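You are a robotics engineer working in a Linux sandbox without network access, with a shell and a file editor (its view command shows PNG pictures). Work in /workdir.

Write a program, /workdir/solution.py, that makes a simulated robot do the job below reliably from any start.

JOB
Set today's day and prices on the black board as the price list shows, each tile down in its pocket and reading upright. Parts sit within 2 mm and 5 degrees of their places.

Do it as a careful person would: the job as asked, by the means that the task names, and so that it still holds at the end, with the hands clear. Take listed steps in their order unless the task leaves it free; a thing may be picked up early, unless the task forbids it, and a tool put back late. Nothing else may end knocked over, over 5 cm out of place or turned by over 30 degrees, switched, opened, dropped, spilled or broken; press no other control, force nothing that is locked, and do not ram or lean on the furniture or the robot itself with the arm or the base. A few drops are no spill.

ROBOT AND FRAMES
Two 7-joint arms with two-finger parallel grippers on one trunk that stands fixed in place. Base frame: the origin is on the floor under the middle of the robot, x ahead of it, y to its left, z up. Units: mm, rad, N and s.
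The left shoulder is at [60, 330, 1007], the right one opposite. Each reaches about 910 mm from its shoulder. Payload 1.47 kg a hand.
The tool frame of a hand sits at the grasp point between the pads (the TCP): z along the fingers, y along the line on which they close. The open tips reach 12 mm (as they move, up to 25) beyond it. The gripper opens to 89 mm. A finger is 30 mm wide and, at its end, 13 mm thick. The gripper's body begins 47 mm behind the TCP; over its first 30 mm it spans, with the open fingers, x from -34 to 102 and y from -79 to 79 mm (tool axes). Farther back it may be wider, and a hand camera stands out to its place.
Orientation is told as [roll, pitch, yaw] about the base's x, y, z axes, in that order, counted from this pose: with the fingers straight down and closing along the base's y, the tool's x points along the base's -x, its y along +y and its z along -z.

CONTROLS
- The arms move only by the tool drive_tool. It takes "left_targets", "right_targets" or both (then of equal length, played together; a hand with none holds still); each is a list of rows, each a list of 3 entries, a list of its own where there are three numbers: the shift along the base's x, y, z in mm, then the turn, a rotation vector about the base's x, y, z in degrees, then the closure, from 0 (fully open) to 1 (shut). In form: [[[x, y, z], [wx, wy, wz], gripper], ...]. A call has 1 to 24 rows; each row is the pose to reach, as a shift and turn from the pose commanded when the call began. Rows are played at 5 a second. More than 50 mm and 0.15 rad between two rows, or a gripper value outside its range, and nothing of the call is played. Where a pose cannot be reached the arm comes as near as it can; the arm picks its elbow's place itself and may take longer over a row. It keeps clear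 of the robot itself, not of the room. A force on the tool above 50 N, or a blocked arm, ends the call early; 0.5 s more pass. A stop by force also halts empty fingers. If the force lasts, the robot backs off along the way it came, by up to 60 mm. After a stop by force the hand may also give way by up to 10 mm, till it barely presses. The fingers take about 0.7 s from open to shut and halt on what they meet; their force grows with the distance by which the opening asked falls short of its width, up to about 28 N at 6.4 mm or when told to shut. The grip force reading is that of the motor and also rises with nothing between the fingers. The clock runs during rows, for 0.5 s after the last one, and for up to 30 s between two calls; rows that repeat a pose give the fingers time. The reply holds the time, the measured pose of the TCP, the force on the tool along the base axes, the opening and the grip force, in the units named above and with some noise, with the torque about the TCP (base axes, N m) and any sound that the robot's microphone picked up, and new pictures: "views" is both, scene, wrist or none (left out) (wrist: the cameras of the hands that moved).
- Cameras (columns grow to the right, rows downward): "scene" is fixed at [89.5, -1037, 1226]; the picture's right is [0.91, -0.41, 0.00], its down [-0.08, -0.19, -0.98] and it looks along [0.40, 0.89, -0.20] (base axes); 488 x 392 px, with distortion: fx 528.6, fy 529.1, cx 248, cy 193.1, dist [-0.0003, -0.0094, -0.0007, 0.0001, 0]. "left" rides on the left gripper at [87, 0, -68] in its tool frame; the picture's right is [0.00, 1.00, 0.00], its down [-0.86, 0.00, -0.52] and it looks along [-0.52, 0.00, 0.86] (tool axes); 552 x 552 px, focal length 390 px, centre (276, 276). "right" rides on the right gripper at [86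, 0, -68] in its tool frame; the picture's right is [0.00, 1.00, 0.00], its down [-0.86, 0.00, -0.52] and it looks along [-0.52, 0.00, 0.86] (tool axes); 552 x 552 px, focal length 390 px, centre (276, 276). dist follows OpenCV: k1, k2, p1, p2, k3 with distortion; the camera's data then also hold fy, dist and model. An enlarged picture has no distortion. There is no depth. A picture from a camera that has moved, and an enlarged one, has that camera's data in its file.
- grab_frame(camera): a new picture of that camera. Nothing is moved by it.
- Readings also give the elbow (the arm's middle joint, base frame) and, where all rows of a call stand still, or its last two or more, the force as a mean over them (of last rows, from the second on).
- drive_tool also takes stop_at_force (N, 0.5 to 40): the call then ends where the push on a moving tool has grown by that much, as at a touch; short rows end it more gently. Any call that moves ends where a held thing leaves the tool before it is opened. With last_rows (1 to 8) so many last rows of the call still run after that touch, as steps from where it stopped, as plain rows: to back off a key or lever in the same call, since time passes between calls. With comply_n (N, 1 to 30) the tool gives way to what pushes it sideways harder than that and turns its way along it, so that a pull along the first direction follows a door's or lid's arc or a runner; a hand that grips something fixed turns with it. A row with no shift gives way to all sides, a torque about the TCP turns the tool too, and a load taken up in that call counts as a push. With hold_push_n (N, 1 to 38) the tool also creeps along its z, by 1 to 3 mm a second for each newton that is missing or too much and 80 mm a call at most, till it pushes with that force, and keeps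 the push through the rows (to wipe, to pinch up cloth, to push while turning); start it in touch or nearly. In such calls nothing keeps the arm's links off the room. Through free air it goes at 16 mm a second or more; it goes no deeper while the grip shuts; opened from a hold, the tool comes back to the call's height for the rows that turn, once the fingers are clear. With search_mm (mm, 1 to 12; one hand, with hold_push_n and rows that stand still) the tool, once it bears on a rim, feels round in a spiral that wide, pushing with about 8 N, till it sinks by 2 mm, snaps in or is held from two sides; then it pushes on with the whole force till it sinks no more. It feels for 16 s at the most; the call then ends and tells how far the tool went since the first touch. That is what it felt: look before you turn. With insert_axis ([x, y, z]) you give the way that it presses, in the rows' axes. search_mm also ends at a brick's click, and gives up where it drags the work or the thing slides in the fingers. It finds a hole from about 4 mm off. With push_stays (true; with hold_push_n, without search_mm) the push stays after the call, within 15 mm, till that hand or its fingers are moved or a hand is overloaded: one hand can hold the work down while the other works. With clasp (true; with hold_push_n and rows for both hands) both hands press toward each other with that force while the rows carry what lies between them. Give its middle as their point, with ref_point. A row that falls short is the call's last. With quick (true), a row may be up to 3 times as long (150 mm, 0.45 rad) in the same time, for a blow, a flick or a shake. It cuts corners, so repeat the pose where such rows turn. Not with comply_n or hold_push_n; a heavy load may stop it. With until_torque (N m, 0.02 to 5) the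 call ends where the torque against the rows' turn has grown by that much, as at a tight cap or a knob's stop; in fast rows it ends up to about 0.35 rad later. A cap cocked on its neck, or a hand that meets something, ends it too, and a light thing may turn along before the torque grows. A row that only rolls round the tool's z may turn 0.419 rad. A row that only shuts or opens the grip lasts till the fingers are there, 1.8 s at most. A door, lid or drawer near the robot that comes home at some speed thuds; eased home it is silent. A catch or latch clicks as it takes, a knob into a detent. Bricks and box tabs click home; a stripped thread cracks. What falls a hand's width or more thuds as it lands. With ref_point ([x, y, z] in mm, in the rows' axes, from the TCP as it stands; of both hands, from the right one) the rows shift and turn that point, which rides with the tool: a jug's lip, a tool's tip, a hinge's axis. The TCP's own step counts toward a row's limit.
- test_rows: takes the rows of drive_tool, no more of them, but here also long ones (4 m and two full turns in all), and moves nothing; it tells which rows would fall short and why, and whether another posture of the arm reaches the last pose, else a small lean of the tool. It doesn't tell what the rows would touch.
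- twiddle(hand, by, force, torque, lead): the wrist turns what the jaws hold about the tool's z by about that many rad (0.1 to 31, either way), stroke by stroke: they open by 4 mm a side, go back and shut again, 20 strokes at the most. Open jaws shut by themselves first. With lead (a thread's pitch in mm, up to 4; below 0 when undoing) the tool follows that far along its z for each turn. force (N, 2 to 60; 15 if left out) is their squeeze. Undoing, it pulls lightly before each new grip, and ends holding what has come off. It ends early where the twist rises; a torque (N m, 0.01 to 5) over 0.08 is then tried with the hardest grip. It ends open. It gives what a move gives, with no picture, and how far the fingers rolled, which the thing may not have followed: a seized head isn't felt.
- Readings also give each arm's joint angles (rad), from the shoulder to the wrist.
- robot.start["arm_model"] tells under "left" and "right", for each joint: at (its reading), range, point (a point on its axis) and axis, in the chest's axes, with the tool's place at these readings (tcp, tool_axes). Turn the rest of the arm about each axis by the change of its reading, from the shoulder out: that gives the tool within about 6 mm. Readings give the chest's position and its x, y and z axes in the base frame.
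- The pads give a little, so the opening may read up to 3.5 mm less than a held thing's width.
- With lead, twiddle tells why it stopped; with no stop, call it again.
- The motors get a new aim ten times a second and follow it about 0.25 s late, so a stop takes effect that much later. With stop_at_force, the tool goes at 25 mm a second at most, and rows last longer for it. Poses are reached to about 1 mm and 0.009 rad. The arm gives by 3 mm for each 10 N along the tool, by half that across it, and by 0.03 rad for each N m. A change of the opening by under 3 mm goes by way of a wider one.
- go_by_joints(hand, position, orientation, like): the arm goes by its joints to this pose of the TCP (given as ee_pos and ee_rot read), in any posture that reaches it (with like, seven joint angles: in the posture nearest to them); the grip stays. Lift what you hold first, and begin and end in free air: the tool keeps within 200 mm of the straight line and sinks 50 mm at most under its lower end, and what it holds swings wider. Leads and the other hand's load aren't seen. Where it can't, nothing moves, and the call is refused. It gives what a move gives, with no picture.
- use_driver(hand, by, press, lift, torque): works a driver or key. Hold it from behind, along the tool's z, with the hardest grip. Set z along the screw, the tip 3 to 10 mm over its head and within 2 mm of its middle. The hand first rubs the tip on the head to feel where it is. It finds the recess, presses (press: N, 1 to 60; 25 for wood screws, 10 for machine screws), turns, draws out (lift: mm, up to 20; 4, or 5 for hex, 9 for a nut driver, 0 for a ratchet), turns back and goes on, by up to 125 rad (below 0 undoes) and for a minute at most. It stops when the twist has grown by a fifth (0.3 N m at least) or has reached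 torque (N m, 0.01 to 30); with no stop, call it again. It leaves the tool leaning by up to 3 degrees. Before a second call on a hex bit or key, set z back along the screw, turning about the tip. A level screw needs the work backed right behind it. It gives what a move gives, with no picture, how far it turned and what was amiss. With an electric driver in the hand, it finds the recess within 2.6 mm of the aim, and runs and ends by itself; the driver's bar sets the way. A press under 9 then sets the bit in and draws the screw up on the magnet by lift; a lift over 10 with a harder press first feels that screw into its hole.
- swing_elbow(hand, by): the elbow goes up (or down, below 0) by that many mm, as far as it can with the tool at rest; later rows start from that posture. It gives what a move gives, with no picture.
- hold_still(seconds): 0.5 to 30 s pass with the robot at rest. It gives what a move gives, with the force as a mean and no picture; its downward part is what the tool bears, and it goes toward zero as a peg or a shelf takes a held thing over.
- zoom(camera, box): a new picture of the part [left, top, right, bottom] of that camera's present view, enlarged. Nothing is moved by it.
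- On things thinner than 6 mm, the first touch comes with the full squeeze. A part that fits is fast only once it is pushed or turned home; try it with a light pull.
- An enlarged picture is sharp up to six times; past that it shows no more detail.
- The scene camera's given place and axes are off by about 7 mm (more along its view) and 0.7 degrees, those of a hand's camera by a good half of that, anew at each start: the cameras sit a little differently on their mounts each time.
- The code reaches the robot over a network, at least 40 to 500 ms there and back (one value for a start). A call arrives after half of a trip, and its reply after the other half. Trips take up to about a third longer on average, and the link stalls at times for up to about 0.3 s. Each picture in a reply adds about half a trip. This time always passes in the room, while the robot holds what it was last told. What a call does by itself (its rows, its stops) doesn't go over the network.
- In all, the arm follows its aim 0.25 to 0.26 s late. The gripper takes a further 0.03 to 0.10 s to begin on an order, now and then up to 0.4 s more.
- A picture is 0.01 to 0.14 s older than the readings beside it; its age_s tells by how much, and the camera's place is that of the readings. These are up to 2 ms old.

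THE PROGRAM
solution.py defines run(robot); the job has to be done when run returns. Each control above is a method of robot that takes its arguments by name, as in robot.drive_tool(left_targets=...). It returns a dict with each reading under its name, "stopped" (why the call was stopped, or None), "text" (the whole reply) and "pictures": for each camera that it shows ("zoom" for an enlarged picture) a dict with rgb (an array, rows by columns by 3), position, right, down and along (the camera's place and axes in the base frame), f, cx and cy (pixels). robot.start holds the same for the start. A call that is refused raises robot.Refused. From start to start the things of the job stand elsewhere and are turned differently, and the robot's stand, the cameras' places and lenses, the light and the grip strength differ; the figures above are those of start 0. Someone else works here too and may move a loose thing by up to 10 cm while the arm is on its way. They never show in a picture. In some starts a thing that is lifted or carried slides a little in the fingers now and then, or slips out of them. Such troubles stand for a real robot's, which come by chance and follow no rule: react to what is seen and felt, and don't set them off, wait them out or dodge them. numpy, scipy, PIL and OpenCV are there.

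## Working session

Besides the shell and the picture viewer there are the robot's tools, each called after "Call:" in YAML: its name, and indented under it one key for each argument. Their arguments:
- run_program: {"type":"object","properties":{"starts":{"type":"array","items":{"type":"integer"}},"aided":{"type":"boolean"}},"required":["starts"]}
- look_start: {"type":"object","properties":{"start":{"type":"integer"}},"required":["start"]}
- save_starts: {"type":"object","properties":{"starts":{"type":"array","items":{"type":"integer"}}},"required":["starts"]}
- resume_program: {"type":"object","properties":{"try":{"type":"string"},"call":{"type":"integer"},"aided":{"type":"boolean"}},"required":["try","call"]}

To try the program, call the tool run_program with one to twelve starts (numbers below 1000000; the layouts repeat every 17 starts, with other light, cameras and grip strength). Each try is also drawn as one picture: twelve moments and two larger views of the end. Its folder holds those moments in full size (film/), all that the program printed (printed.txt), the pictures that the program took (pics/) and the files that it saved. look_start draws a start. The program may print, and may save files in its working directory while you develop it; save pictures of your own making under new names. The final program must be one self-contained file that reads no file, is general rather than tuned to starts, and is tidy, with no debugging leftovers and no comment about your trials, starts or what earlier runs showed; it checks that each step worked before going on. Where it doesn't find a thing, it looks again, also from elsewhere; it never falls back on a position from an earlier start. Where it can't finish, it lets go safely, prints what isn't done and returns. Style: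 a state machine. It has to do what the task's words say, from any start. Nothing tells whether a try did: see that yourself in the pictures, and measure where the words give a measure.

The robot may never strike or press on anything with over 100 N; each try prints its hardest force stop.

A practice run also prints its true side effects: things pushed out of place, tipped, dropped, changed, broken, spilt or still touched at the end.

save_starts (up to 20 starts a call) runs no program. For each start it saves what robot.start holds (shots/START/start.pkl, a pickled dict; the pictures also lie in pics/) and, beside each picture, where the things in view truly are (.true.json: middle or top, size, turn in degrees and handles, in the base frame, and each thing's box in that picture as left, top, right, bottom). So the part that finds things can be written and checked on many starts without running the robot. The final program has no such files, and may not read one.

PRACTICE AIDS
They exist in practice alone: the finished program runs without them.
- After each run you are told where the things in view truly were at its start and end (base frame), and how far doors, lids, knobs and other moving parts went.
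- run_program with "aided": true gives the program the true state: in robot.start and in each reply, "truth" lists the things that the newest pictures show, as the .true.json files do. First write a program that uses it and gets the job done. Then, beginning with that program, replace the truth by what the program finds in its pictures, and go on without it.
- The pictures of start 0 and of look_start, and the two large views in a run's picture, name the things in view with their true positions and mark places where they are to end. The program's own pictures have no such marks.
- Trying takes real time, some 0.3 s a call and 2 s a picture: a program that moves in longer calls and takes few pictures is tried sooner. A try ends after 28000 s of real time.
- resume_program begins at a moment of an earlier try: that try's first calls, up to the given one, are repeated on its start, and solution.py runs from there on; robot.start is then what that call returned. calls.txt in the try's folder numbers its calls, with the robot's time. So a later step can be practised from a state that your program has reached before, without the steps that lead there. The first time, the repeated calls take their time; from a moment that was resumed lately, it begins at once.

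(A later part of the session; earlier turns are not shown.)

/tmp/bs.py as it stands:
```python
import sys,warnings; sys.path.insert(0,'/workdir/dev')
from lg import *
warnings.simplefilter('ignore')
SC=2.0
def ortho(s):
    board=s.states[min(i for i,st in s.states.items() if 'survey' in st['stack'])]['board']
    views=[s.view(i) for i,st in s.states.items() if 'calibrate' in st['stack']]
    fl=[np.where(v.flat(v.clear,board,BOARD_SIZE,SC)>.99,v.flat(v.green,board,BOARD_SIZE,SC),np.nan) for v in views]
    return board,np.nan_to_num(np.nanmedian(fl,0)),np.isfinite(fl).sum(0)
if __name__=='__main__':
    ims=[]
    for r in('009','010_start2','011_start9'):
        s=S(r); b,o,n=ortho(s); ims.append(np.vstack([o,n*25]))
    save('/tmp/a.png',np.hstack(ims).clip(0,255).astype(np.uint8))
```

```bash
cd /workdir; cat src/d_room.py
```

```text
# --------------------------------------------------------------------- what is known so far

CAMERA_AT = np.array([87.0, 0.0, -68.0])        # in the tool frame
CAMERA_ALONG = np.array([-0.52, 0.0, 0.855])
LOOK_HEIGHT = 50.0      # from where a tile is looked at, above the pose that grips it
CARRY_HEIGHT = 24.0     # of a carried tile's underside above the board


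def view_pose(point, heading, lean, distance):
    """The pose at which the hand's camera looks at the point from that distance."""
    ahead = placed(Pose(0, 0, 0, heading, lean).tool, CAMERA_AT + distance * CAMERA_ALONG)
    return Pose(*(point - ahead), heading, lean)


class Room:
    """The board, the list, the trays and the tiles, as last seen."""

    def __init__(self):
        self.board = self.sheet = None      # frames of the board and of the list's picture
        self.wanted = []                    # the listed face for each pocket
        self.trays, self.tiles = [], []

    @property
    def counter(self):
        return self.board[2, 3] - BOARD_THICKNESS

    def seat(self, pocket):
        """The frame of a tile that sits in that pocket."""
        return self.board @ frame((*POCKETS[pocket][:2], TILE_THICKNESS - POCKET_DEPTH))

    def on_pocket(self, pocket):
        """The tiles that lie in or across that pocket."""
        half = np.divide(POCKETS[pocket][2].size, 2) + 3
        return [tile for tile in self.tiles
                if (abs(local(self.seat(pocket), placed(tile.frame, tile_points(tile.kind)))[:, :2])
                    < half).all(1).any()]

    def sits_in(self, tile, pocket):
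        offset = relative(self.seat(pocket), tile.frame)
        return (tile.face is self.wanted[pocket] and np.hypot(*offset[:2, 3]) < 3
                and abs(offset[2, 3]) < 2.5 and abs(yaw_of(offset)) < 4 and tilt_of(offset) < 5)

    def open_pockets(self):
        return [pocket for pocket in range(len(POCKETS))
                if not any(self.sits_in(tile, pocket) for tile in self.tiles)]

    def loose_tiles(self):
        return [tile for tile in self.tiles
                if not any(self.sits_in(tile, pocket) for pocket in range(len(POCKETS)))]

    def over_board(self, matrix):
        return within(self.board, BOARD_SIZE, matrix)

    def move_board(self, board):
        """Take a new frame for the board; the tiles on it go along."""
        for tile in self.tiles:
            if self.over_board(tile.frame):
                tile.frame = board @ relative(self.board, tile.frame)
        self.board = board

    def blocks(self, skip):
        """Top frame and size of everything low that stands on the counter."""
        blocks = [(tile.frame, tile.kind.size) for tile in self.tiles if tile is not skip]
        for tray in self.trays:
            x, y = np.subtract(TRAY_SIZE, RIM_WIDTH) / 2
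            blocks.append((tray @ frame((0, 0, TRAY_FLOOR - TRAY_RIM)), TRAY_SIZE))
            for side in (-1, 1):
                blocks.append((tray @ frame((side * x, 0, 0)), (RIM_WIDTH, TRAY_SIZE[1])))
                blocks.append((tray @ frame((0, side * y, 0)), (TRAY_SIZE[0], RIM_WIDTH)))
        return blocks + [(self.board, BOARD_SIZE)]

    def low_gap(self, points, skip=None):
        """The least distance from the points to the counter and the low things on it."""
        gap = points[:, 2].min() - self.counter
        points = points[points[:, 2] < self.counter + 70]
        if len(points):
            middle = points.mean(0)
            radius = np.linalg.norm(points - middle, axis=1).max()
            for top, size in self.blocks(skip):
                if np.linalg.norm(top[:3, 3] - middle) < radius + np.hypot(*size) / 2 + 20:
                    near = local(top, points)
                    beside = (abs(near[:, :2]) - np.divide(size, 2)).max(1)
                    gap = min(gap, np.maximum(beside, near[:, 2]).min())
        return gap

    def high_gap(self, points, tcp):
        """The least distance to the list, and to the unmapped clutter that flanks it."""
        if self.sheet is None:
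            return np.inf
        x, y, z = local(self.sheet, points).T
        to_list = np.maximum.reduce([abs(x) - LIST_WIDTH / 2, z,
                                     points[:, 2] - placed(self.sheet, (0, LIST_ABOVE))[2]])
        foot = frame(placed(self.sheet, (0, -LIST_BELOW)), yaw_of(self.sheet))
        _, behind, above = local(foot, points).T
        limit = max(80.0, local(foot, tcp)[1] + 65)
        return min(to_list.min(), np.maximum(limit - behind, above - 200).min())

    def gaps(self, pose, opening, skip=None, load=()):
        """Clearance of the hand and its load from the low things and from the high ones."""
        fingers, body = (placed(pose.tool, part) for part in hand_points(round(opening)))
        points = np.vstack([fingers, placed(pose.tool, np.reshape(load, (-1, 3)))])
        return (min(self.low_gap(points, skip), self.low_gap(body, skip) - 4),
                self.high_gap(np.vstack([points, body]), pose[:3]))

    def is_free(self, arm, pose, load=()):
        """Whether the hand may pass through that pose, with its fingers at any opening."""
        if arm.spare_reach(pose) < 2:
            return False
        if self.board is None:
            return True
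        low, high = self.gaps(pose, 40 if len(load) else 60, load=load)
        return low > 3 and high > 8

    def route(self, arm, goal, load=(), start=None):
        """Goals that lead the hand there: straight on, or turning over open counter."""
        here = start or arm.pose
        routes = [[goal]]
        if self.board is not None:
            top = max(here.z, goal.z)
            x = self.board[0, 3] - 50
            middle = (here.y + goal.y) / 2
            for z in (top, top + 40):
                for y in np.linspace(middle, arm.shoulder[1], 3):
                    ends = [Pose(x, y, z, arm.turn(end) + arm.bearing(x, y), end.lean)
                            for end in (here, goal)]
                    routes += [[ends[0], goal], [ends[1], goal], [*ends, goal]]
        for goals in routes:
            if all(self.is_free(arm, pose, load) for pose in arm.path(goals, start)[1:-1]):
                return goals
        return None

    def supports(self, matrix, kind):
        """The heights at which the face of a tile that lies flat there can be."""
        if self.over_board(matrix):
            corners = placed(matrix, tile_points(kind))
            sunk = any((abs(local(self.seat(index), corners)[:, :2])
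                        < np.divide(pocket[2].size, 2) + 3).all()
                       for index, pocket in enumerate(POCKETS))
            heights = [BOARD_THICKNESS] + [BOARD_THICKNESS - POCKET_DEPTH] * sunk
        else:
            heights = [TRAY_FLOOR * any(within(tray, TRAY_SIZE, matrix) for tray in self.trays)]
        return self.counter + TILE_THICKNESS + np.array(heights)

    def grounded(self, view, tile):
        """A sighted tile's frame, moved along the line of sight onto what it lies on.

        A tile that lies askew, or on something unknown, keeps the frame as it was seen."""
        eye, seen = view.camera[:3, 3], tile.frame[:3, 3]
        heights = self.counter + TILE_THICKNESS + np.array(
            [0, TRAY_FLOOR, BOARD_THICKNESS - POCKET_DEPTH, BOARD_THICKNESS])
        doubt = 1.5 + 6 * tile.grain if tile.face else np.inf
        for height in sorted(heights, key=lambda height: abs(height - seen[2])):
            flat = frame(eye + (seen - eye) * (height - eye[2]) / (seen[2] - eye[2]), yaw_of(tile.frame))
            if (abs(height - seen[2]) < doubt and tilt_of(tile.frame) < 5.5
                    and np.isclose(height, self.supports(flat, tile.kind)).any()):
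                return flat
        return tile.frame

    def absorb_tray(self, view):
        score, tray = spot_tray(view, self.counter)
        dbg(self, f"tray {score:.2f} {desc(tray)}")  # DEV
        if score > 0.36 and flat_distance(tray, self.board) > 240:
            self.trays = [known for known in self.trays if flat_distance(known, tray) > 240] + [tray]

    def absorb(self, view):
        """Bring the tiles up to date with a view.  Returns the tiles that it shows."""
        view.hide(self.sheet, LIST_BOX)
        expected = [tile for tile in self.tiles if view.shows(tile.frame, tile.kind)]
        shown = []
        for new in spot_tiles(view, dict.fromkeys(self.wanted), self.counter + 22, expected):
            if new in expected:
                shown.append(new)
                continue
            new.frame = self.grounded(view, new)
            known = min(self.tiles, key=lambda tile: flat_distance(tile.frame, new.frame), default=None)
            if known is None or flat_distance(known.frame, new.frame) > 20:
                self.tiles.append(new)
                shown.append(new)
            elif new.face or not known.face:
                if (new.grain < 1.2 * known.grain or new.face is not known.face
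                        or not view.confuses(known.frame, new.frame)):
                    known.update(new)
                shown.append(known)
        for tile in expected + shown:
            tile.missed = 0 if tile in shown else tile.missed + 1
        self.tiles = [tile for tile in self.tiles if tile.missed < 3]
        return shown


# ------------------------------------------------------------------------------ planning

SHALLOW_GRIP, SEAT_GRIP, DEEP_GRIP = 5.0, 8.5, 13.0     # the tips' reach down a tile's sides
SEAT_SLACK = 3.6                    # how far the fingers may open between seated tiles
SEAT_LEANS = range(-20, 36, 5)
FETCH_LEANS = range(-20, 66, 5)


@lru_cache(maxsize=None)
def pad_offset(lean, depth, width):
    """The TCP's place, toward the camera and up, that centres the pads on a tile's sides."""
    x, z = np.meshgrid(np.linspace(-15, 15, 61), tip_depth(width) - np.linspace(0, 30, 61))
    sin, cos = np.sin(np.radians(lean)), np.cos(np.radians(lean))
    along, up = x * cos + z * sin, x * sin - z * cos
    top = up.min() + depth
    return -along[up < top].mean(), -top


class Grip(NamedTuple):
    """A way to hold a tile."""
    arm: Arm
    kind: Kind
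    angle: int          # the hand's heading from the tile's own; square at multiples of 90
    lean: float
    depth: float
    slack: float = SEAT_SLACK

    @property
    def width(self):
        angle = np.radians(self.angle)
        return round(float(np.abs([np.sin(angle), np.cos(angle)]) @ self.kind.size))

    def pose(self, tile_frame):
        heading = yaw_of(tile_frame) + self.angle
        along, up = pad_offset(self.lean, self.depth, self.width)
        x, y, z = tile_frame[:3, 3]
        return Pose(x - along * np.cos(np.radians(heading)), y - along * np.sin(np.radians(heading)),
                    z + up, heading, self.lean)

    def effort(self, tile_frame):
        pose = self.pose(tile_frame)
        return max(self.arm.effort(pose), self.arm.effort(pose.raised(LOOK_HEIGHT)))


def between_pads(in_hand, grip):
    """A tile's frame in the tool frame, centred and squared up as the closed pads do it."""
    pitch = np.degrees(np.arctan2(in_hand[0, 2], -in_hand[2, 2]))
    return (frame((in_hand[0, 3], 0, in_hand[2, 3]), pitch=-pitch) @ FINGERS_DOWN
            @ frame(yaw=-grip.angle))


class Move(NamedTuple):
    """One carry of a tile: into a pocket or, with pocket None, to a spot for a new grip."""
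    tile: Tile
    grip: Grip
    goal: np.ndarray
    pocket: int = None


class Planner:
    """Chooses the next tile, the hand, the grip and, where needed, a stop on the way."""

    def __init__(self, room, arms):
        self.room, self.arms = room, arms

    def cost(self, grip, tile_frame, tile):
        """What it costs to hold the tile there with that grip and to open the fingers."""
        effort = grip.effort(tile_frame)
        if effort == np.inf:
            return np.inf
        low, high = self.room.gaps(grip.pose(tile_frame), grip.width + grip.slack, skip=tile)
        if low < 0.3 or high < 12:
            return np.inf
        return effort + 0.4 * max(0.0, 2 - low) + (max(0.0, 30 - high) / 15) ** 2

    def grips(self, kind, leans, depth, skews=(0,)):
        for arm, side, skew, lean in itertools.product(self.arms, range(0, 360, 90), skews, leans):
            yield (lean / (18 if lean > 0 else 12)) ** 2, Grip(arm, kind, side + skew, lean, depth)

    def pick_up(self, tile, grip):
        """The cost of picking the tile up, and the grip with the opening that suits."""
        if grip[:4] not in tile.failed and (grip.angle % 180, grip.depth) not in tile.failed:
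            for slack, extra in ((12.0, 0.0), (7.0, 0.7), (SEAT_SLACK, 2.5)):
                cost = self.cost(grip._replace(slack=slack), tile.frame, tile)
                if cost < np.inf:
                    return cost + extra, grip._replace(slack=slack)
        return np.inf, grip

    def seatings(self, tile, pocket):
        """The grips with which the tile can go into the pocket, with their costs."""
        costs = [(bias + self.cost(grip, self.room.seat(pocket), tile), grip)
                 for bias, grip in self.grips(tile.kind, SEAT_LEANS, SEAT_GRIP)]
        return [(cost, grip) for cost, grip in costs if cost < np.inf]

    def direct(self, tile, pocket):
        options = [(np.inf, None)]
        for cost, grip in self.seatings(tile, pocket):
            more, grip = self.pick_up(tile, grip)
            options.append((cost + more, Move(tile, grip, self.room.seat(pocket), pocket)))
        return min(options, key=lambda option: option[0])

    def spots(self, tile):
        """Frames for the tile on the free, flat part of the board."""
        others = [other for other in self.room.tiles if other is not tile]
        for place in BLANK_SPOTS:
            spot = self.room.board @ frame((*place, TILE_THICKNESS))
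            if all(flat_distance(spot, other.frame) > 64 for other in others):
                yield from (spot @ frame(yaw=yaw) for yaw in range(0, 360, 15))

    def fetches(self, tile):
        """The grips with which the tile can be taken; skew ones only where no square one fits."""
        for skews in ((0,), (-10, 10), (-20, 20), (-32, 32, 45)):
            found = []
            for depth, extra in ((DEEP_GRIP, 0.0), (SEAT_GRIP, 1.0), (SHALLOW_GRIP, 6.0)):
                for bias, grip in self.grips(tile.kind, FETCH_LEANS, depth, skews):
                    cost, grip = self.pick_up(tile, grip)
                    found += [(cost + extra + bias / 2, grip)] * int(cost < np.inf)
            if found:
                break
        return found

    def via_spot(self, tile, pocket=None):
        """The first of two moves: to a spot from which a new grip reaches the pocket."""
        fetches = self.fetches(tile)
        seatings = [] if pocket is None else self.seatings(tile, pocket)
        options = []
        for spot in self.spots(tile):
            legs = [min(((cost + grip.effort(spot), grip) for cost, grip in choices),
                        key=lambda leg: leg[0], default=(np.inf, None))
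                    for choices in ([fetches] if pocket is None else [fetches, seatings])]
            options.append((sum(cost for cost, _ in legs), spot, [grip for _, grip in legs]))
        for cost, spot, grips in sorted(options, key=lambda option: option[0]):
            if cost < np.inf and all(self.cost(grip._replace(slack=12.0), spot, tile) < np.inf
                                     for grip in grips):
                return Move(tile, grips[0], spot)
        return None

    def next_move(self, busy_arm):
        room = self.room
        pairs = [(tile, pocket) for pocket in room.open_pockets() for tile in room.loose_tiles()
                 if tile.face is room.wanted[pocket] and set(room.on_pocket(pocket)) <= {tile}]
        options = []
        for tile, pocket in pairs:
            cost, move = self.direct(tile, pocket)
            if cost < (np.inf if room.over_board(tile.frame) else 6) and tilt_of(tile.frame) < 1:
                options.append((cost + 2 * (move.grip.arm is not busy_arm)
                                - 20 * room.over_board(tile.frame), move))
        if options:
            return min(options, key=lambda option: option[0])[1]
        in_the_way = [(tile, None) for pocket in room.open_pockets()
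                      for tile in room.on_pocket(pocket) if tile in room.loose_tiles()]
        moves = itertools.chain((self.via_spot(*pair) for pair in pairs),
                                (self.direct(*pair)[1] for pair in pairs),
                                (self.via_spot(*pair) for pair in in_the_way))
        return next((move for move in moves if move), None)
```

```bash
cd /workdir; cat src/e_job.py; cat src/z_dev.py; cat dev/build.sh
```

```text
# ----------------------------------------------------------------------- the state machine

class State(Enum):
    FIND_BOARD = auto()
    READ_LIST = auto()
    CALIBRATE = auto()
    SURVEY = auto()
    PLAN = auto()
    APPROACH = auto()
    INSPECT = auto()
    GRASP = auto()
    CARRY = auto()
    INSERT = auto()
    SET_DOWN = auto()
    RELEASE = auto()
    RECOVER = auto()
    VERIFY = auto()
    FINISH = auto()
    DONE = auto()


class Job:
    """Each state is a method that does one step, checks it and returns the next state."""

    LIMITS = {State.PLAN: 90, State.SURVEY: 6, State.RECOVER: 25, State.VERIFY: 6,
              State.CARRY: 90, State.FIND_BOARD: 6, State.READ_LIST: 3, State.CALIBRATE: 3}

    def __init__(self, robot):
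        self.robot = robot
        self.arms = [Arm(robot, name) for name in ("left", "right")]
        self.room = Room()
        self.planner = Planner(self.room, self.arms)
        self.visits = Counter()
        self.arm = None         # the arm at work; the other one is parked
        self.list_view = None
        self.move = None
        self.in_hand = None     # the carried tile's frame in the tool frame
        self.attempts = 0       # at the pocket, with the present grip
        self.verified = False

    def run(self):
        state = State.FIND_BOARD
        while state is not State.DONE:
            self.visits[state] += 1
            if self.visits[state] > self.LIMITS.get(state, np.inf):
                print(f"Giving up: {state.name} was tried too often.")
                state = State.FINISH
            dbg(self, state.name)  # DEV
            try:
                state = getattr(self, state.name.lower())()
            except Dropped:
                print("The tile slipped out of the fingers.")
                state = State.RECOVER
            except (Stuck, self.robot.Refused) as trouble:
                print(f"{state.name}: {trouble}")
                if self.move:
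                    self.move.tile.failed.add(self.move.grip[:4])
                    state = State.RECOVER

    # ---- moving and looking

    @property
    def load(self):
        """Points on the carried tile, in the tool frame."""
        return placed(self.in_hand, tile_points(self.move.tile.kind)) if self.arm.holding else ()

    def travel(self, goal):
        goals = self.room.route(self.arm, goal, self.load)
        if goals is None:
            raise Stuck(f"no clear way for the {self.arm.name} hand to {np.round(goal)}")
        self.arm.drive(*goals)

    def park(self, arm):
        x, y, z = arm.shoulder + (350, arm.side * 170, 70)
        goal = Pose(x, y, z, np.clip(arm.turn(arm.pose), 30, 330) + arm.bearing(x, y))
        arm.play(arm.path(self.room.route(arm, goal) or [goal]))

    def use(self, arm):
        """Make that arm the one at work, and undo any winding-up of its shoulder joints."""
        if arm is not self.arm:
            self.park(next(other for other in self.arms if other is not arm))
            self.arm = arm
        twist = abs(arm.joints[2])
        if twist > 0.55 and self.room.sheet is not None:
            low, high = self.room.gaps(arm.pose, FULL_OPENING)
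            dbg(self, f"untwist {arm.joints} low {low:.0f} high {high:.0f}")  # DEV
            if twist > 1.1 or high < 45:
                self.park(arm)
            elif low < 55:
                arm.rise(55 - low)
            arm.untwist()
            dbg(self, f"     to {arm.joints}")  # DEV

    def nearest_arm(self, point):
        return min(self.arms, key=lambda arm: np.linalg.norm(point - arm.shoulder))

    def look_at(self, point, turn, distance, leans):
        """A view of the point from that side, with the first lean that the arm can take."""
        arm = self.arm
        self.use(arm)
        for away, lean in itertools.product((distance, 1.3 * distance), leans):
            pose = view_pose(point, turn + arm.bearing(*point[:2]), lean, away)
            if arm.effort(pose) < 3 and self.room.is_free(arm, pose.raised(-15)):
                goals = self.room.route(arm, pose)
                if goals:
                    arm.set_opening(FULL_OPENING)
                    arm.play(arm.path([*goals, pose]))
                    return [arm.look()]
        return []

    def turns(self, turns):
        """The wrist turns in the order that suits the working arm's present one."""
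        return sorted(turns, reverse=bool(self.arm.turn(self.arm.pose) > 180))

    def look_around(self, point, distance):
        """Views of a place from several sides, one after the other."""
        self.use(self.nearest_arm(point))
        for turn in self.turns((40, 130, 200, 310)):
            yield from self.look_at(point, turn, distance, (15, 30, 0, 45, -15, 60, -30))

    # ---- getting to know the place

    def board_views(self):
        if self.visits[State.FIND_BOARD] == 1:
            yield from (View(self.robot.start["pictures"][arm.name], arm) for arm in self.arms)
        for y in (60, -120, 240, -300, 420):
            self.use(self.nearest_arm((0, y, 0)))
            heading = self.arm.bearing(420, y) + self.arm.side * 25
            self.travel(Pose(420, y, self.arm.shoulder[2] + 150, heading))
            yield self.arm.look()

    def find_board(self):
        lines = outline(POCKETS, OUTLINE_EXCESS)
        for view in self.board_views():
            for higher in (0, -30, 30):
                rough = spot_board(view, USUAL_COUNTER + BOARD_THICKNESS + higher)
                board, share, count = fit_outline([view], rough, lines, LEVEL, (8, 5, 2.5))
                if share > 0.75 and count > 110:
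                    self.room.board = board
                    return State.READ_LIST
        print("The board was not found.")
        return State.FINISH

    def read_list(self):
        room = self.room
        lines = outline(POCKETS, 0.8, LIST_SCALE)
        point = room.board[:3, 3] + (190, -60, 75)
        for aside, lean in ((0, -45), (0, -52), (70, -38), (-70, -45), (170, -45), (-170, -38)):
            self.use(self.nearest_arm(point))
            turn = np.clip(-self.arm.bearing(*(point[:2] - (250, 0))) % 360, 30, 330)
            for view in self.look_at(point + (0, aside, 0), turn, 350, (lean,)):
                sheet, share, count = fit_outline([view], spot_list(view, room.board), lines, FREE,
                                                  (8, 5, 2.5), ridge=False)
                dbg(self, f"list {desc(sheet)} {share:.2f} {count}")  # DEV
                if share < 0.75 or count < 130:
                    continue
                point = placed(sheet, lines[0].mean(0))
                corners = view.pixels(placed(sheet, lines[0]))
                low, high = corners.min(0), corners.max(0)
                half = (high - low).max() / 2 + 14
                middle = np.clip((low + high) / 2, half, view.clear.shape[0] - half)
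                close = self.arm.look([*(middle - half), *(middle + half)])
                sheet, share, _ = fit_outline([close], sheet, lines, FREE, (2.5, 1.5), ridge=False)
                cells = [(sheet @ frame((LIST_SCALE * x, LIST_SCALE * y, 0)), kind)
                         for x, y, kind in POCKETS]
                if share > 0.85 and all(close.shows(*cell) for cell in cells):
                    room.sheet, room.wanted, self.list_view = sheet, [], close
                    for face in (Face(close, *cell) for cell in cells):
                        room.wanted.append(next((known for known in room.wanted
                                                 if known.likeness(face) > 0.96), face))
                    dbg(self, f"wanted {[room.wanted.index(face) for face in room.wanted]}")  # DEV
                    return State.CALIBRATE
        print("The price list could not be read.")
        return State.FINISH

    def calibrate(self):
        """Find how the cameras really sit on the hands, from views of the board all round."""
        room, views = self.room, []
        pockets = placed(room.board, (45, -5))
        for arm in sorted(self.arms, key=lambda arm: arm is not self.arm):
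            self.use(arm)
            for turn in self.turns((30, 105, 180, 255, 330)):
                leans = {30: (-20, -30, -10, -40), 180: (40, 50, 30, 60)}.get(
                    turn, (0, 10, -10, 20, -20, 30, -30, 45))
                views += self.look_at(pockets, turn, 200, leans)
        lines = outline(POCKETS, OUTLINE_EXCESS)
        sheet_from_camera = relative(self.list_view.camera, room.sheet)
        board, share, _ = fit_outline(views, room.board, lines, LEVEL, (14, 8, 4, 2, 1.5),
                                      calibrate=self.arms)
        dbg(self, f"calibrated on {len(views)} share {share:.2f} {desc(board)} {[arm.mount.round(2).tolist() for arm in self.arms]}")  # DEV
        if share < 0.7 or {view.arm for view in views} != set(self.arms):
            for arm in self.arms:
                arm.mount = np.zeros(6)
            return State.FIND_BOARD
        room.board, room.sheet = board, self.list_view.camera @ sheet_from_camera
        return State.SURVEY

    def survey(self):
        """Look over the counter; each later survey looks closer, and from new sides."""
        room, again = self.room, self.visits[State.SURVEY] - 1
        stations = [(20, 330, 30, 380), (130, 350, 180, 330), (-30, 340, 200, 370)]
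        if again:
            turn = (70 * again) % 300 + 30
            stations = [(ahead, aside, 180 if ahead > 0 else turn, 300)
                        for ahead, way in ((-70, 1), (150, -1)) for aside in (40, 260, 480)[::way]]
        for arm in sorted(self.arms, key=lambda arm: arm is not self.arm):
            self.use(arm)
            views = []
            for ahead, aside, turn, distance in stations:
                point = room.board[:3, 3] + (ahead, arm.side * aside, 0)
                leans = (30, 45, 55, 15, 0) if 90 < turn < 270 else (0, -15, -30, 15)
                views += self.look_at(point, turn, distance, leans)
            for view in views:
                room.absorb_tray(view)
            for view in views:
                room.absorb(view)
        dbg_tiles(self)  # DEV
        return State.PLAN

    # ---- moving a tile

    def carry_pose(self, pose, tile_frame):
        """The pose, raised so that the tile which it holds there is at carrying height."""
        underside = tile_frame[2, 3] - TILE_THICKNESS
        return pose.raised(max(self.room.board[2, 3] + CARRY_HEIGHT - underside, 12))

    def plan(self):
        self.move = None
        if not self.room.open_pockets():
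            return State.VERIFY
        while move := self.planner.next_move(self.arm):
            tile, grip = move.tile, move.grip
            self.use(grip.arm)
            pick, put = grip.pose(tile.frame), grip.pose(move.goal)
            lifted = self.carry_pose(pick, tile.frame)
            there = self.room.route(grip.arm, pick.raised(LOOK_HEIGHT))
            load = placed(relative(pick.tool, tile.frame), tile_points(tile.kind))
            across = self.room.route(grip.arm, self.carry_pose(put, move.goal), load, lifted)
            dbg(self, f"try {grip.arm.name} a{grip.angle} lean {grip.lean} depth {grip.depth} slack {grip.slack} tile {tile.face and self.room.wanted.index(tile.face)} {desc(tile.frame)} -> pocket {move.pocket} {desc(move.goal)} routes {there and len(there)} {across and len(across)}")  # DEV
            if there and across and grip.arm.can_follow(
                    grip.arm.path([*there, pick, lifted, *across, put])):
                self.move = move
                return State.APPROACH
            tile.failed.add(grip[:4])
        return State.SURVEY

    def hover_over_tile(self):
        tile, grip = self.move.tile, self.move.grip
        if grip.arm is not self.arm:
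            self.use(grip.arm)
        self.arm.set_opening(grip.width + grip.slack)
        self.travel(grip.pose(tile.frame).raised(LOOK_HEIGHT))

    def still_as_planned(self, before, face):
        tile, grip = self.move.tile, self.move.grip
        offset = relative(before, tile.frame)
        return (tile.face is face and np.hypot(*offset[:2, 3]) < 8 and abs(yaw_of(offset)) < 8
                and self.planner.cost(grip, tile.frame, tile) < np.inf)

    def approach(self):
        """Go over the tile and make sure that it is the right one and still lies there."""
        tile = self.move.tile
        before, face = tile.frame, tile.face
        self.hover_over_tile()
        if tile not in self.room.absorb(self.arm.look()):
            return State.INSPECT
        dbg(self, f"close {desc(tile.frame)} misfit {tile.misfit:.3f} was {desc(before)}")  # DEV
        return State.GRASP if self.still_as_planned(before, face) else State.PLAN

    def inspect(self):
        """The tile was not made out from above: look at its place from other sides."""
        tile = self.move.tile
        before, face = tile.frame, tile.face
        for view in self.look_around(before[:3, 3], 240):
            if tile in self.room.absorb(view):
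                if not self.still_as_planned(before, face):
                    return State.PLAN
                self.hover_over_tile()
                return State.GRASP
            if tile not in self.room.tiles:
                break
        self.room.tiles = [other for other in self.room.tiles if other is not tile]
        dbg_tiles(self)  # DEV
        return State.PLAN

    def grasp(self):
        arm, tile, grip = self.arm, self.move.tile, self.move.grip
        pose = grip.pose(tile.frame)
        if arm.lower(pose, grip.depth + 3):
            print("The fingers met something on their way down.")
            dbg(self, f"touch {arm.pose.z - pose.z:.1f} above")  # DEV
            tile.failed.add((grip.angle % 180, grip.depth))
            arm.rise(LOOK_HEIGHT)
            return State.INSPECT
        arm.work_fingers(0)
        least = grip.width if grip.angle % 90 == 0 else min(tile.kind.size)
        if not least - 3.5 < arm.opening < grip.width + 3.5:
            print(f"The fingers closed to {arm.opening} mm, not on the tile's sides.")
            tile.failed.add(grip[:4])
            arm.work_fingers(max(arm.opening, grip.width) + grip.slack)
            arm.rise(LOOK_HEIGHT)
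            return State.INSPECT
        arm.holding, self.attempts = True, 0
        self.in_hand = relative(arm.tool, frame(tile.frame[:3, 3], yaw_of(tile.frame)))
        self.in_hand = between_pads(self.in_hand, grip)
        self.room.tiles.remove(tile)
        arm.drive(self.carry_pose(pose, tile.frame))
        return State.CARRY

    def pose_for(self, goal):
        """The pose that puts the carried tile at the goal."""
        return Pose.of(goal @ np.linalg.inv(self.in_hand))

    def measure_in_hand(self, view):
        """Find how the tile now sits between the pads, if its face can be made out."""
        face, into_tile = self.move.tile.face, self.in_hand[:3, :3]
        if face is None or self.move.grip.angle % 90:
            return
        freedoms = np.array([[*into_tile[0], 0, 0, 0], [*into_tile[2], 0, 0, 0],
                             [0, 0, 0, *into_tile[1]], [*into_tile[1], 0, 0, 0]])
        best = (STILL_THERE, None)
        for slid in itertools.product((0, -7, 7), (0, 5), (0, -18, 18)):
            guess = view.tool @ nudged(self.in_hand, slid @ freedoms[:3])
            best = min(best, face.align(view, guess, freedoms, (8, 8, 15, 1), (2.5, 1.4, 0.6)),
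                       key=lambda fit: fit[0])
            if best[0] < 2 * SAME_FACE:
                break
        if best[1] is not None:
            dbg(self, f"in hand misfit {best[0]:.3f} change {relative(view.tool, best[1])[:3, 3] - self.in_hand[:3, 3]} pitch {tilt_of(relative(self.in_hand, relative(view.tool, best[1]))):.1f}")  # DEV
            self.in_hand = between_pads(relative(view.tool, best[1]), self.move.grip)
        else: dbg(self, "in hand NOT SEEN")  # DEV

    def measure_pocket(self, view):
        """The seat as this view shows it, or None if the board is not where it was."""
        room, pocket = self.room, self.move.pocket
        view.hide(view.tool @ self.in_hand, np.add(tile_box(self.move.tile.kind), (-1.5, 1.5)))
        for tile in room.tiles:
            view.hide(tile.frame, np.add(tile_box(tile.kind), (-1, 1)))
        empty = [POCKETS[index] for index in room.open_pockets()]
        board, share, count = fit_outline([view], room.board, outline(empty, OUTLINE_EXCESS),
                                          SHIFTS[:2], (3, 1.5))
        dbg(self, f"board share {share:.2f} n {count} shift {relative(room.board, board)[:2, 3]}")  # DEV
        if share > 0.6 and count >= 10:
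            return board @ relative(room.board, room.seat(pocket))
        return room.seat(pocket)

    def carry(self):
        """Bring the tile over its goal, then measure both in one picture."""
        arm, move = self.arm, self.move
        self.travel(self.carry_pose(self.pose_for(move.goal), move.goal))
        view = arm.look()
        self.measure_in_hand(view)
        if move.pocket is None:
            return State.SET_DOWN
        self.move = move._replace(goal=self.measure_pocket(view))
        pose = self.pose_for(self.move.goal)
        if arm.effort(pose) == np.inf or min(self.room.gaps(pose, move.grip.width)) < -1:
            print("The tile sits too awkwardly in the fingers for its pocket.")
            return State.RECOVER
        return State.INSERT

    def underside(self):
        """The height of the carried tile's underside above the board."""
        return (self.arm.tool @ self.in_hand)[2, 3] - TILE_THICKNESS - self.room.board[2, 3]

    def insert(self):
        arm, seat = self.arm, self.move.goal
        pose = self.pose_for(seat)
        self.attempts += 1
        touched = arm.lower(pose.raised(-1.5), POCKET_DEPTH + 4.5)
        dbg(self, f"lowered touched {touched} underside {self.underside():.1f} off {arm.tool[:2, 3] - pose[:2]}")  # DEV
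        if touched and -5 < self.underside() < 3:
            arm.feel_in(3)
            dbg(self, f"searched underside {self.underside():.1f} off {arm.tool[:2, 3] - pose[:2]}")  # DEV
        if self.underside() < -5:
            return State.RELEASE
        arm.rise(CARRY_HEIGHT - self.underside())
        return State.CARRY if self.attempts < 3 else State.RECOVER

    def set_down(self):
        touched = self.arm.lower(self.pose_for(self.move.goal).raised(-4), 8)
        dbg(self, f"set down touched {touched} underside {self.underside():.1f}")  # DEV
        return State.RELEASE

    def release(self):
        """Open, withdraw and see how the tile lies."""
        arm, move, tile = self.arm, self.move, self.move.tile
        tile.frame, tile.grain, tile.failed = move.goal, np.inf, set()
        self.room.tiles.append(tile)
        arm.work_fingers(arm.opening + (10 if move.pocket is None else SEAT_SLACK))
        arm.rise(LOOK_HEIGHT)
        seen = tile in self.room.absorb(arm.look())  # DEV
        dbg(self, f"released seen {seen} {desc(relative(move.goal, tile.frame))} misfit {tile.misfit:.3f}")  # DEV
        return State.PLAN

    def recover(self):
        """After a slip or a blocked move: get clear and see what lies below."""
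        arm = self.arm
        if arm.holding:
            spots = [spot for spot in self.planner.spots(self.move.tile)
                     if arm.effort(self.pose_for(spot)) < np.inf]
            spot = min(spots, key=lambda spot: abs(arm.turn(self.pose_for(spot)) - arm.turn(arm.pose)))
            self.move = self.move._replace(goal=spot, pocket=None)
            return State.CARRY
        below = np.array([*arm.tool[:2, 3], self.room.counter + TILE_THICKNESS])
        arm.rise(max(self.room.board[2, 3] + 90 - arm.pose.z, 10))
        for view in itertools.islice(self.look_around(below, 240), 3):
            self.room.absorb(view)
        dbg_tiles(self)  # DEV
        return State.PLAN

    def verify(self):
        """See every tile in its pocket, in new pictures."""
        room = self.room
        for tile in room.tiles:
            tile.grain = np.inf
        for view in self.look_around(placed(room.board, (45, 0)), 215):
            room.absorb(view)
            dbg(self, "verify " + " | ".join(f"{p} {relative(room.seat(p), t.frame)[:3, 3]} {t.grain:.1f}" for p in range(10) for t in room.on_pocket(p)))  # DEV
            if all(any(tile.grain < 0.8 and room.sits_in(tile, pocket) for tile in room.tiles)
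                   for pocket in range(len(POCKETS))):
                self.verified = True
                return State.FINISH
        return State.PLAN

    def finish(self):
        for arm in self.arms:
            self.park(arm)
        if self.verified:
            print("The day and all prices are set.")
        else:
            print("Not done:", self.room.wanted and self.room.open_pockets())
        return State.DONE


def run(robot):
    Job(robot).run()


def desc(m):
    return f"({m[0,3]:.1f} {m[1,3]:.1f} {m[2,3]:.1f} y{yaw_of(m):.1f} t{tilt_of(m):.1f})"
def dbg(job, text):
    import time
    LINES.append(f"[{CLOCK[0]} t{CLOCK[1]:.0f} cpu{time.process_time():.0f}] {text}")
def dbg_tiles(job):
    for t in job.room.tiles:
        dbg(job, f"   tile {job.room.wanted.index(t.face) if t.face else None} {desc(t.frame)} misfit {t.misfit:.3f} grain {t.grain:.2f}")
    for t in job.room.trays:
        dbg(job, f"   tray {desc(t)}")
CLOCK = [0, 0.0]
LINES = []
import builtins
def print(*a):
    LINES.append(" ".join(map(str, a))); builtins.print(CLOCK[0], *a)
class Tap:
    def __init__(s, robot):
        s.r, s.start, s.Refused, s.log = robot, robot.start, robot.Refused, [("start", {}, robot.start)]
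    def __getattr__(s, name):
        def call(**kw):
            rep = getattr(s.r, name)(**kw)
            CLOCK[0] += 1; CLOCK[1] = rep.get("time", CLOCK[1])
            s.log.append((name, kw, rep))
            odd = [l for l in rep["text"].split("\n") if any(w in l for w in ("stopped", "short", "sound", "thud", "click", "heard")) and "changed by as much" not in l and "sank and bears" not in l]
            if odd: LINES.append(f"      ! {CLOCK[0]} {name} {odd}")
            return rep
        return call
_run = run
def run(robot):
    import pickle
    np.set_printoptions(suppress=True, precision=2, linewidth=200)
    tap = Tap(robot)
    try:
        _run(tap)
    finally:
        for _, _, rep in tap.log:
            for p in rep.get("pictures", {}).values():
                p["rgb"] = cv2.imencode(".png", np.asarray(p["rgb"]))[1]
        open("dbg.txt", "w").write("\n".join(LINES) + "\n")
        pickle.dump(tap.log, open("log.pkl", "wb"))
#!/bin/bash
cd /workdir/src
if [ "$1" = final ]; then cat a_model.py b_vision.py c_arm.py d_room.py e_job.py | grep -v '# DEV' > ../solution.py
else cat a_model.py b_vision.py c_arm.py d_room.py e_job.py z_dev.py > ../solution.py; fi
python3 -c "import runpy; runpy.run_path('/workdir/solution.py')" && wc -l ../solution.py
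```

```bash
cd /workdir; ls; ls dev; cat dev/lg.py; cat /tmp/bend.py; cat dev/capture.py; cat dev/odd.sh; cat dev/pp.py; cat dev/slip.py
```

```text
dev
pics
runs
shots
solution.py
src
start0
base.py
build.sh
capture.py
f7.pkl
he0.pkl
jl.py
lg.py
m.png
m2.png
mont.py
montage.py
odd.sh
offl.py
pp.py
r.png
scenes0.png
scenes1.png
scenes2.png
slip.py
t1.py
t10.py
t11.py
t12.py
t2.py
t3.py
t4.py
t5.py
t6.py
t7.py
t8.py
t9.py
vis.py
"""offline access to a logged run"""
import sys,json,glob,pickle,time
import numpy as np, cv2
for f in ('a_model','b_vision','c_arm','d_room','e_job'): exec(compile(open(f'/workdir/src/{f}.py').read(),f,'exec'))
from vis import save
np.set_printoptions(suppress=True,linewidth=200,precision=2)
def desc(m): return f"({m[0,3]:.1f} {m[1,3]:.1f} {m[2,3]:.1f} y{yaw_of(m):.1f} t{tilt_of(m):.1f})"
def dbg(*a): pass
def dbg_tiles(*a): pass
def loadlog(run):
    if not run.startswith('/'): run=glob.glob(f'/workdir/runs/{run}*')[0]
    log=pickle.load(open(run+'/log.pkl','rb'))
    for _,_,r in log:
        for p in r.get('pictures',{}).values(): p['rgb']=cv2.imdecode(p['rgb'],cv2.IMREAD_UNCHANGED)
    return log
class Fake:
    class Refused(Exception): pass
    def __init__(s,log): s.start=log[0][2]
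class L:
    def __init__(s,run,mounts=None):
        s.log=loadlog(run); s.arms={n:Arm(Fake(s.log),n) for n in('left','right')}
        if mounts is not None:
            for a,m in zip(s.arms.values(),mounts): a.mount=np.array(m,float)
    def view(s,i):
        n,kw,r=s.log[i]; hand=kw['camera']; arm=s.arms[hand]
        for j in range(i,-1,-1):
            if hand+'_ee_pos' in s.log[j][2]: arm.read(s.log[j][2]); break
        p=list(r['pictures'].values())[0]
        v=View(p,arm); v.rgb=p['rgb']; return v
    def pics(s): return [i for i,(n,kw,r) in enumerate(s.log) if n in('grab_frame','zoom')]
class S(L):
    """a run with the job's captured states"""
    def __init__(s,run):
        s.dir=run if run.startswith('/') else glob.glob(f'/workdir/runs/{run}*')[0]
        s.states=pickle.load(open(s.dir+'/states.pkl','rb')); last=s.states[max(s.states)]
        super().__init__(s.dir,last['mounts']); s.name=s.dir.split('/')[-1]
        z=max(i for i in s.states if s.log[i][0]=='zoom'); v=s.view(z); sheet=last['sheet']; s.wanted=[]
        for x,y,k in POCKETS:
            f=Face(v,sheet@frame((LIST_SCALE*x,LIST_SCALE*y,0)),k)
            s.wanted.append(next((w for w in s.wanted if w.likeness(f)>0.96),f))
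    def tile(s,t): return Tile(t['frame'],DAY if t['day'] else DIGIT,None if t['face'] is None else s.wanted[t['face']],t['misfit'],t['grain'])
    def room(s,i):
        st=s.states[i]; r=Room(); r.board,r.sheet,r.trays,r.wanted=st['board'],st['sheet'],list(st['trays']),s.wanted
        r.tiles=[s.tile(t) for t in st['tiles']]; return r
    def move(s,i):
        m=s.states[i]['move']; t=s.tile(m['tile']); return Move(t,Grip(s.arms[m['grip'][0]],t.kind,*m['grip'][1:]),m['goal'],m['pocket'])
    def truth(s,i): return s.log[i][2].get('truth',[])
def allruns(*pre): return [d for d in sorted(sum((glob.glob(f'/workdir/runs/{a}*') for a in pre),[])) if glob.glob(d+'/states.pkl')]
import sys,glob,pickle; sys.path.insert(0,'/workdir/dev')
from lg import *
def bend(self,pose,upper,fore,dev):
    heading, lean = np.radians(pose[3:])
    along = np.array([-np.sin(lean) * np.cos(heading), -np.sin(lean) * np.sin(heading), -np.cos(lean)])
    flange = np.array(pose[:3]) - self.hand_length * along - self.shoulder
    across = flange - (flange @ along) * along
    wrist = flange - self.wrist_offset * across / np.linalg.norm(across)
    reach = np.linalg.norm(wrist)
    slope = np.arcsin(wrist[2]/reach) - np.arccos(np.clip((fore**2+reach**2-upper**2)/(2*fore*reach),-1,1)) - dev
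    x,y,z = local(frame(yaw=np.degrees(np.arctan2(wrist[1],wrist[0])),pitch=-np.degrees(slope)),along)
    return np.degrees(np.arctan2(-z,x)),np.degrees(np.arcsin(y))
R=[]
for d in allruns('009','01'):
    log=pickle.load(open(d+'/log.pkl','rb')); arms={n:Arm(Fake(log),n) for n in('left','right')}
    m=log[0][2]['arm_model']['left']; P=np.array(m['point']); up,fo=np.linalg.norm(np.diff(P[[0,3,4]],axis=0),axis=1)
    dev=np.arccos(abs((P[4]-P[3])@np.array(m['axis'][4]))/fo)
    for i,(n,kw,r) in enumerate(log):
        if n=='drive_tool':
            h='left' if 'left_targets' in kw else 'right'; a=arms[h]; a.read(r); p=Pose.of(a.tool)
            R.append((*bend(a,p,up,fo,dev),*np.degrees(a.joints)[[2,4,5]],p.lean,a.turn(p)))
print(up,fo,np.degrees(dev))
R=np.array(R); est=np.degrees(np.arccos(np.cos(np.radians(R[:,0]))*np.cos(np.radians(R[:,1]))))
ok=R[:,4]>0
for lo,hi in((0,10),(10,20),(20,30),(30,45),(45,70),(70,180)):
    k=ok&(est>=lo)&(est<hi); print(lo,hi,k.sum(),'q6-est',np.percentile(R[k,4]-est[k],(0,10,50,90,100)))
_,u=np.unique((R/4).round(),axis=0,return_index=True)
Q=R[u]; print(Q[(Q[:,0]<22)&(abs(Q[:,6]-180)>2)].round())
"""replay a logged run through the solution it ran with; save the job's state at each picture"""
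import sys,glob,pickle,os,io,contextlib
import numpy as np, cv2
def go(d):
    log=pickle.load(open(d+'/log.pkl','rb'))
    for _,_,r in log:
        for p in r.get('pictures',{}).values(): p['rgb']=cv2.imdecode(p['rgb'],cv2.IMREAD_UNCHANGED)
    g={}; exec(compile(open(d+'/solution.py').read(),'s','exec'),g)
    states={}
    class R:
        class Refused(Exception): pass
        start=log[0][2]; i=0
        def __getattr__(s,name):
            def call(**kw):
                if log[s.i+1][0]!=name: raise s.Refused('replay')
                s.i+=1
                if name in('grab_frame','zoom'):
                    room=job.room; w=room.wanted
                    T=lambda t:dict(frame=t.frame.copy(),day=t.kind.size[0]>50,face=w.index(t.face) if t.face else None,misfit=t.misfit,grain=t.grain)
                    f=sys._getframe(); names=[]
                    while f: names.append(f.f_code.co_name); f=f.f_back
                    m=job.move
                    states[s.i]=dict(stack=names[1:6],board=room.board,sheet=room.sheet,trays=list(room.trays),tiles=[T(t) for t in room.tiles],
                        mounts=[a.mount.copy() for a in job.arms],holding=job.arm.holding,in_hand=job.in_hand,
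                        move=m and dict(tile=T(m.tile),grip=(m.grip.arm.name,*m.grip[2:]),goal=m.goal,pocket=m.pocket))
                return log[s.i][2]
            return call
    r=R(); job=g['Job'](r)
    with contextlib.redirect_stdout(io.StringIO()):
        try: job.run()
        except Exception as e: print('ERR',e,file=sys.stderr)
    pickle.dump(states,open(d+'/states.pkl','wb')); print(d,r.i,len(log)-1,flush=True)
for d in sorted(sum((glob.glob(f'/workdir/runs/{a}*') for a in sys.argv[1:]),[])):
    if not os.path.exists(d+'/states.pkl'): go(d)
#!/bin/bash
# anomalies in runs
for d in /workdir/runs/$1*; do f=$d/dbg.txt; [ -f $f ] || f=$d/printed.txt; echo "=== $d"; grep -nE '^[A-Za-z]|  ! |INSPECT|RECOVER|touch [0-9-]|NOT SEEN|seen False|Traceback|pitch [0-9]{2}' $f | grep -v "all prices are set"| cut -c1-200 | head -${2:-14}; done
"""montage of pictures: pp.py out run:call run:call ..."""
import sys; sys.path.insert(0,'/workdir/dev')
from lg import *
ims=[];cache={}
for a in sys.argv[2:]:
    run,i=a.split(':'); log=cache.setdefault(run,None) or loadlog(run); cache[run]=log
    p=list(log[int(i)][2]['pictures'].values())[0]['rgb'].copy()
    p=cv2.resize(p,(552,552)); cv2.putText(p,a,(5,18),0,0.6,(255,255,0),2); ims.append(p)
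c=min(3,len(ims)) if len(ims)!=4 else 2
while len(ims)%c: ims.append(ims[0]*0)
cv2.imwrite(sys.argv[1],np.vstack([np.hstack(ims[k:k+c]) for k in range(0,len(ims),c)])[...,::-1])
"""true in-hand shift per carry, and moves of things, from aided logs"""
import sys,glob,pickle,re; sys.path.insert(0,'/workdir/dev')
from lg import *
for d in sorted(sum((glob.glob(f'/workdir/runs/{a}*') for a in sys.argv[1:]),[])):
    log=pickle.load(open(d+'/log.pkl','rb')); arms={n:Arm(Fake(log),n) for n in('left','right')}
    out=[]; last=None; held=None
    for i,(n,kw,r) in enumerate(log):
        for h,a in arms.items():
            if h+'_ee_pos' in r: a.read(r)
        if n=='drive_tool':
            h='left' if 'left_targets' in kw else 'right'; a=arms[h]
            c=kw[h+'_targets'][-1][2]
            if c==1 and held is None and a.opening>20 and last:
                t=min(last,key=lambda x:np.linalg.norm(np.array(x['centre'])-a.tool[:3,3]))
                held=(h,local(a.tool,t['centre']),t['name'],a.opening)
            if c<1: held=None
        if n=='grab_frame' and 'truth' in r:
            last=r['truth']
            if held:
                a=arms[held[0]]; t=min(last,key=lambda x:np.linalg.norm(np.array(x['centre'])-a.tool[:3,3]))
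                dd=local(a.tool,t['centre'])-held[1]
                if np.linalg.norm(dd)>2.2 or t['tilt']>3: out.append(f"{i}:{dd.round(1).tolist()} tilt{t['tilt']} w{a.opening-held[3]:.1f}")
    print(d[14:],out)
```

```bash
cd /workdir; cat /tmp/ih3.py; cat /tmp/bs2.py; cat /tmp/se.py; ls runs 2>/dev/null | head -40; git -C /workdir status 2>&1 | head -3
```

```text
exec(open('/tmp/ih2.py').read().replace("__name__=='__main__'","0"))
import lg
def ink_rim(rim):
    def ink_at(view, matrix, size, zoom=1.0):
        flat = view.flat(view.green, matrix, (size + 2 * rim / FACE_SCALE) * zoom, FACE_SCALE / zoom)
        pad=cv2.copyMakeBorder(flat,20,20,20,20,cv2.BORDER_REPLICATE)
        paper = cv2.morphologyEx(pad, cv2.MORPH_CLOSE, np.ones((21, 21), np.uint8))[20:-20,20:-20]
        ink = ((paper - flat) / (paper + 0.1 * paper.max() + 1))
        if rim: ink=ink[rim:-rim, rim:-rim]
        contrast = cv2.blur(cv2.dilate(ink, np.ones((25, 25), np.uint8)), (13, 13))
        return ink / (np.maximum(contrast, 0.3 * contrast.max()) + 1e-3)
    return ink_at
def multi(doubts,pitch,blurs=(1.6,)):
    def f(v,m,ih):
        fr=FR(ih); face=m.tile.face
        G=[v.tool@nudged(ih,np.array(s)@fr[:2]) for s in((0,0),(0,3),(0,6),(0,9),(4,0),(8,0),(-6,0),(0,-3))]
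        M=min(G,key=lambda g:np.square(face.misfit(v,g,1.6)).sum())
        mis,M=face.align(v,M,fr[1:3],(8,1),blurs)
        mis,M=face.align(v,M,fr,(*doubts,1,pitch),(0.6,))
        return mis,v.tool@between_pads(relative(v.tool,M),m.grip)
    return f
report('old multi',multi((.5,8),1))
for rim in (0,2,4):
    lg.ink_at=ink_rim(rim)
    print('rim',rim)
    for d in((8,8),(1,8),(.5,8)):
        E=report(f'staged {d}',staged(d,1))
        E=report(f'multi {d}',multi(d,1))
    print([(C[k][0].name,C[k][1],E[k].round(1).tolist()) for k in np.flatnonzero(abs(E[:,:3]).max(1)>2)])
exec(open('/tmp/bs.py').read().replace("__name__=='__main__'","0"))
sift=cv2.SIFT_create()
def marks(flat,size,mask=None):
    k,d=sift.detectAndCompute(flat.clip(0,255).astype(np.uint8),mask)
    p=np.array([q.pt for q in k]).reshape(-1,2)
    return (p+.5-np.array(flat.shape[::-1])/2)*(1,-1)/SC,d
def locate(v,board,ref):
    size=np.add(BOARD_SIZE,260)
    mask=(v.flat(v.clear,board,size,SC)>.99).astype(np.uint8)
    p,d=marks(v.flat(v.green,board,size,SC),size,mask)
    if len(p)<2: return 0,None,0
    m=[a for a,b in cv2.BFMatcher().knnMatch(d,ref[1],k=2) if a.distance<.8*b.distance]
    if len(m)<4: return 0,None,0
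    A=ref[0][[a.trainIdx for a in m]]; B=p[[a.queryIdx for a in m]]
    M,inl=cv2.estimateAffinePartial2D(A,B,ransacReprojThreshold=1.0)
    if M is None: return 0,None,0
    inl=inl.ravel()>0; A,B=A[inl],B[inl]
    n=len(np.unique(A.round(),axis=0))
    a,b=(A-A.mean(0))@(1,1j),(B-B.mean(0))@(1,1j)
    yaw=np.degrees(np.angle((b*a.conj()).sum()))
    return n,frame((*B.mean(0),0),yaw)@frame((*-A.mean(0),0)),(np.sqrt((abs(a)**2).mean()),np.hypot(M[0,0],M[0,1]),np.linalg.norm(B.mean(0)-A.mean(0)))
rows=[]
for d in allruns('009','01'):
    s=S(d); b,o,_=ortho(s); ref=marks(o,BOARD_SIZE); t0=time.time();k=0
    for i,st in s.states.items():
        if st['stack'][1] in('carry','release','look_at','approach') and 'calibrate' not in st['stack'] and 'read_list' not in st['stack']:
            v=s.view(i); v.hide(st['sheet'],LIST_BOX); n,M,sp=locate(v,b,ref);k+=1
            what=[x for x in st['stack'] if x in('carry','release','approach','survey','verify','inspect')]
            pk=st['move'] and st['move']['pocket']
            e=np.zeros(2) if M is None else placed(M,POCKETS[pk or 0][:2])[:2]-POCKETS[pk or 0][:2]
            rows.append((s.name,i,what[0] if what else '?',pk,n,*e,0 if M is None else yaw_of(M),*(sp or (0,0,0))))
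    print(s.name,len(ref[0]),(time.time()-t0)/k,flush=True)
pickle.dump(rows,open('/tmp/rows.pkl','wb'))
import sys,glob,pickle; sys.path.insert(0,'/workdir/dev')
from lg import *
for d in allruns('009','01'):
    log=pickle.load(open(d+'/log.pkl','rb'))
    for i,(n,kw,r) in enumerate(log):
        if 'search_mm' in kw:
            h='left' if 'left_targets' in kw else 'right'; p=lambda j:np.array(log[j][2][h+'_ee_pos'])
            nx=np.array(log[i+1][1][h+'_targets'][-1][0]); 
            u=[l for l in open(glob.glob(d+'/dbg.txt')[0] if glob.glob(d+'/dbg.txt') else d+'/printed.txt') if l.startswith(f'[{i-1} ') and 'lowered' in l][0].split('underside')[1].split()[0]
            print(d[14:],i,u,f"{r['time']-log[i-1][2]['time']:.0f}s",'moved',p(i)-p(i-1),'next err',p(i+1)-p(i)-nx,r[h+'_ft_force'],(r['stopped'] or '')[28:60].replace('):',''))
002_start1
003_start0
004_start0
005_start0
006_start0
007_start0
008_start0
009_start0
010_start1
010_start2
010_start3
010_start4
011_start10
011_start5
011_start6
011_start7
011_start8
011_start9
012_start11
012_start12
012_start13
012_start14
012_start15
012_start16
bash: line 83: git: command not found
```

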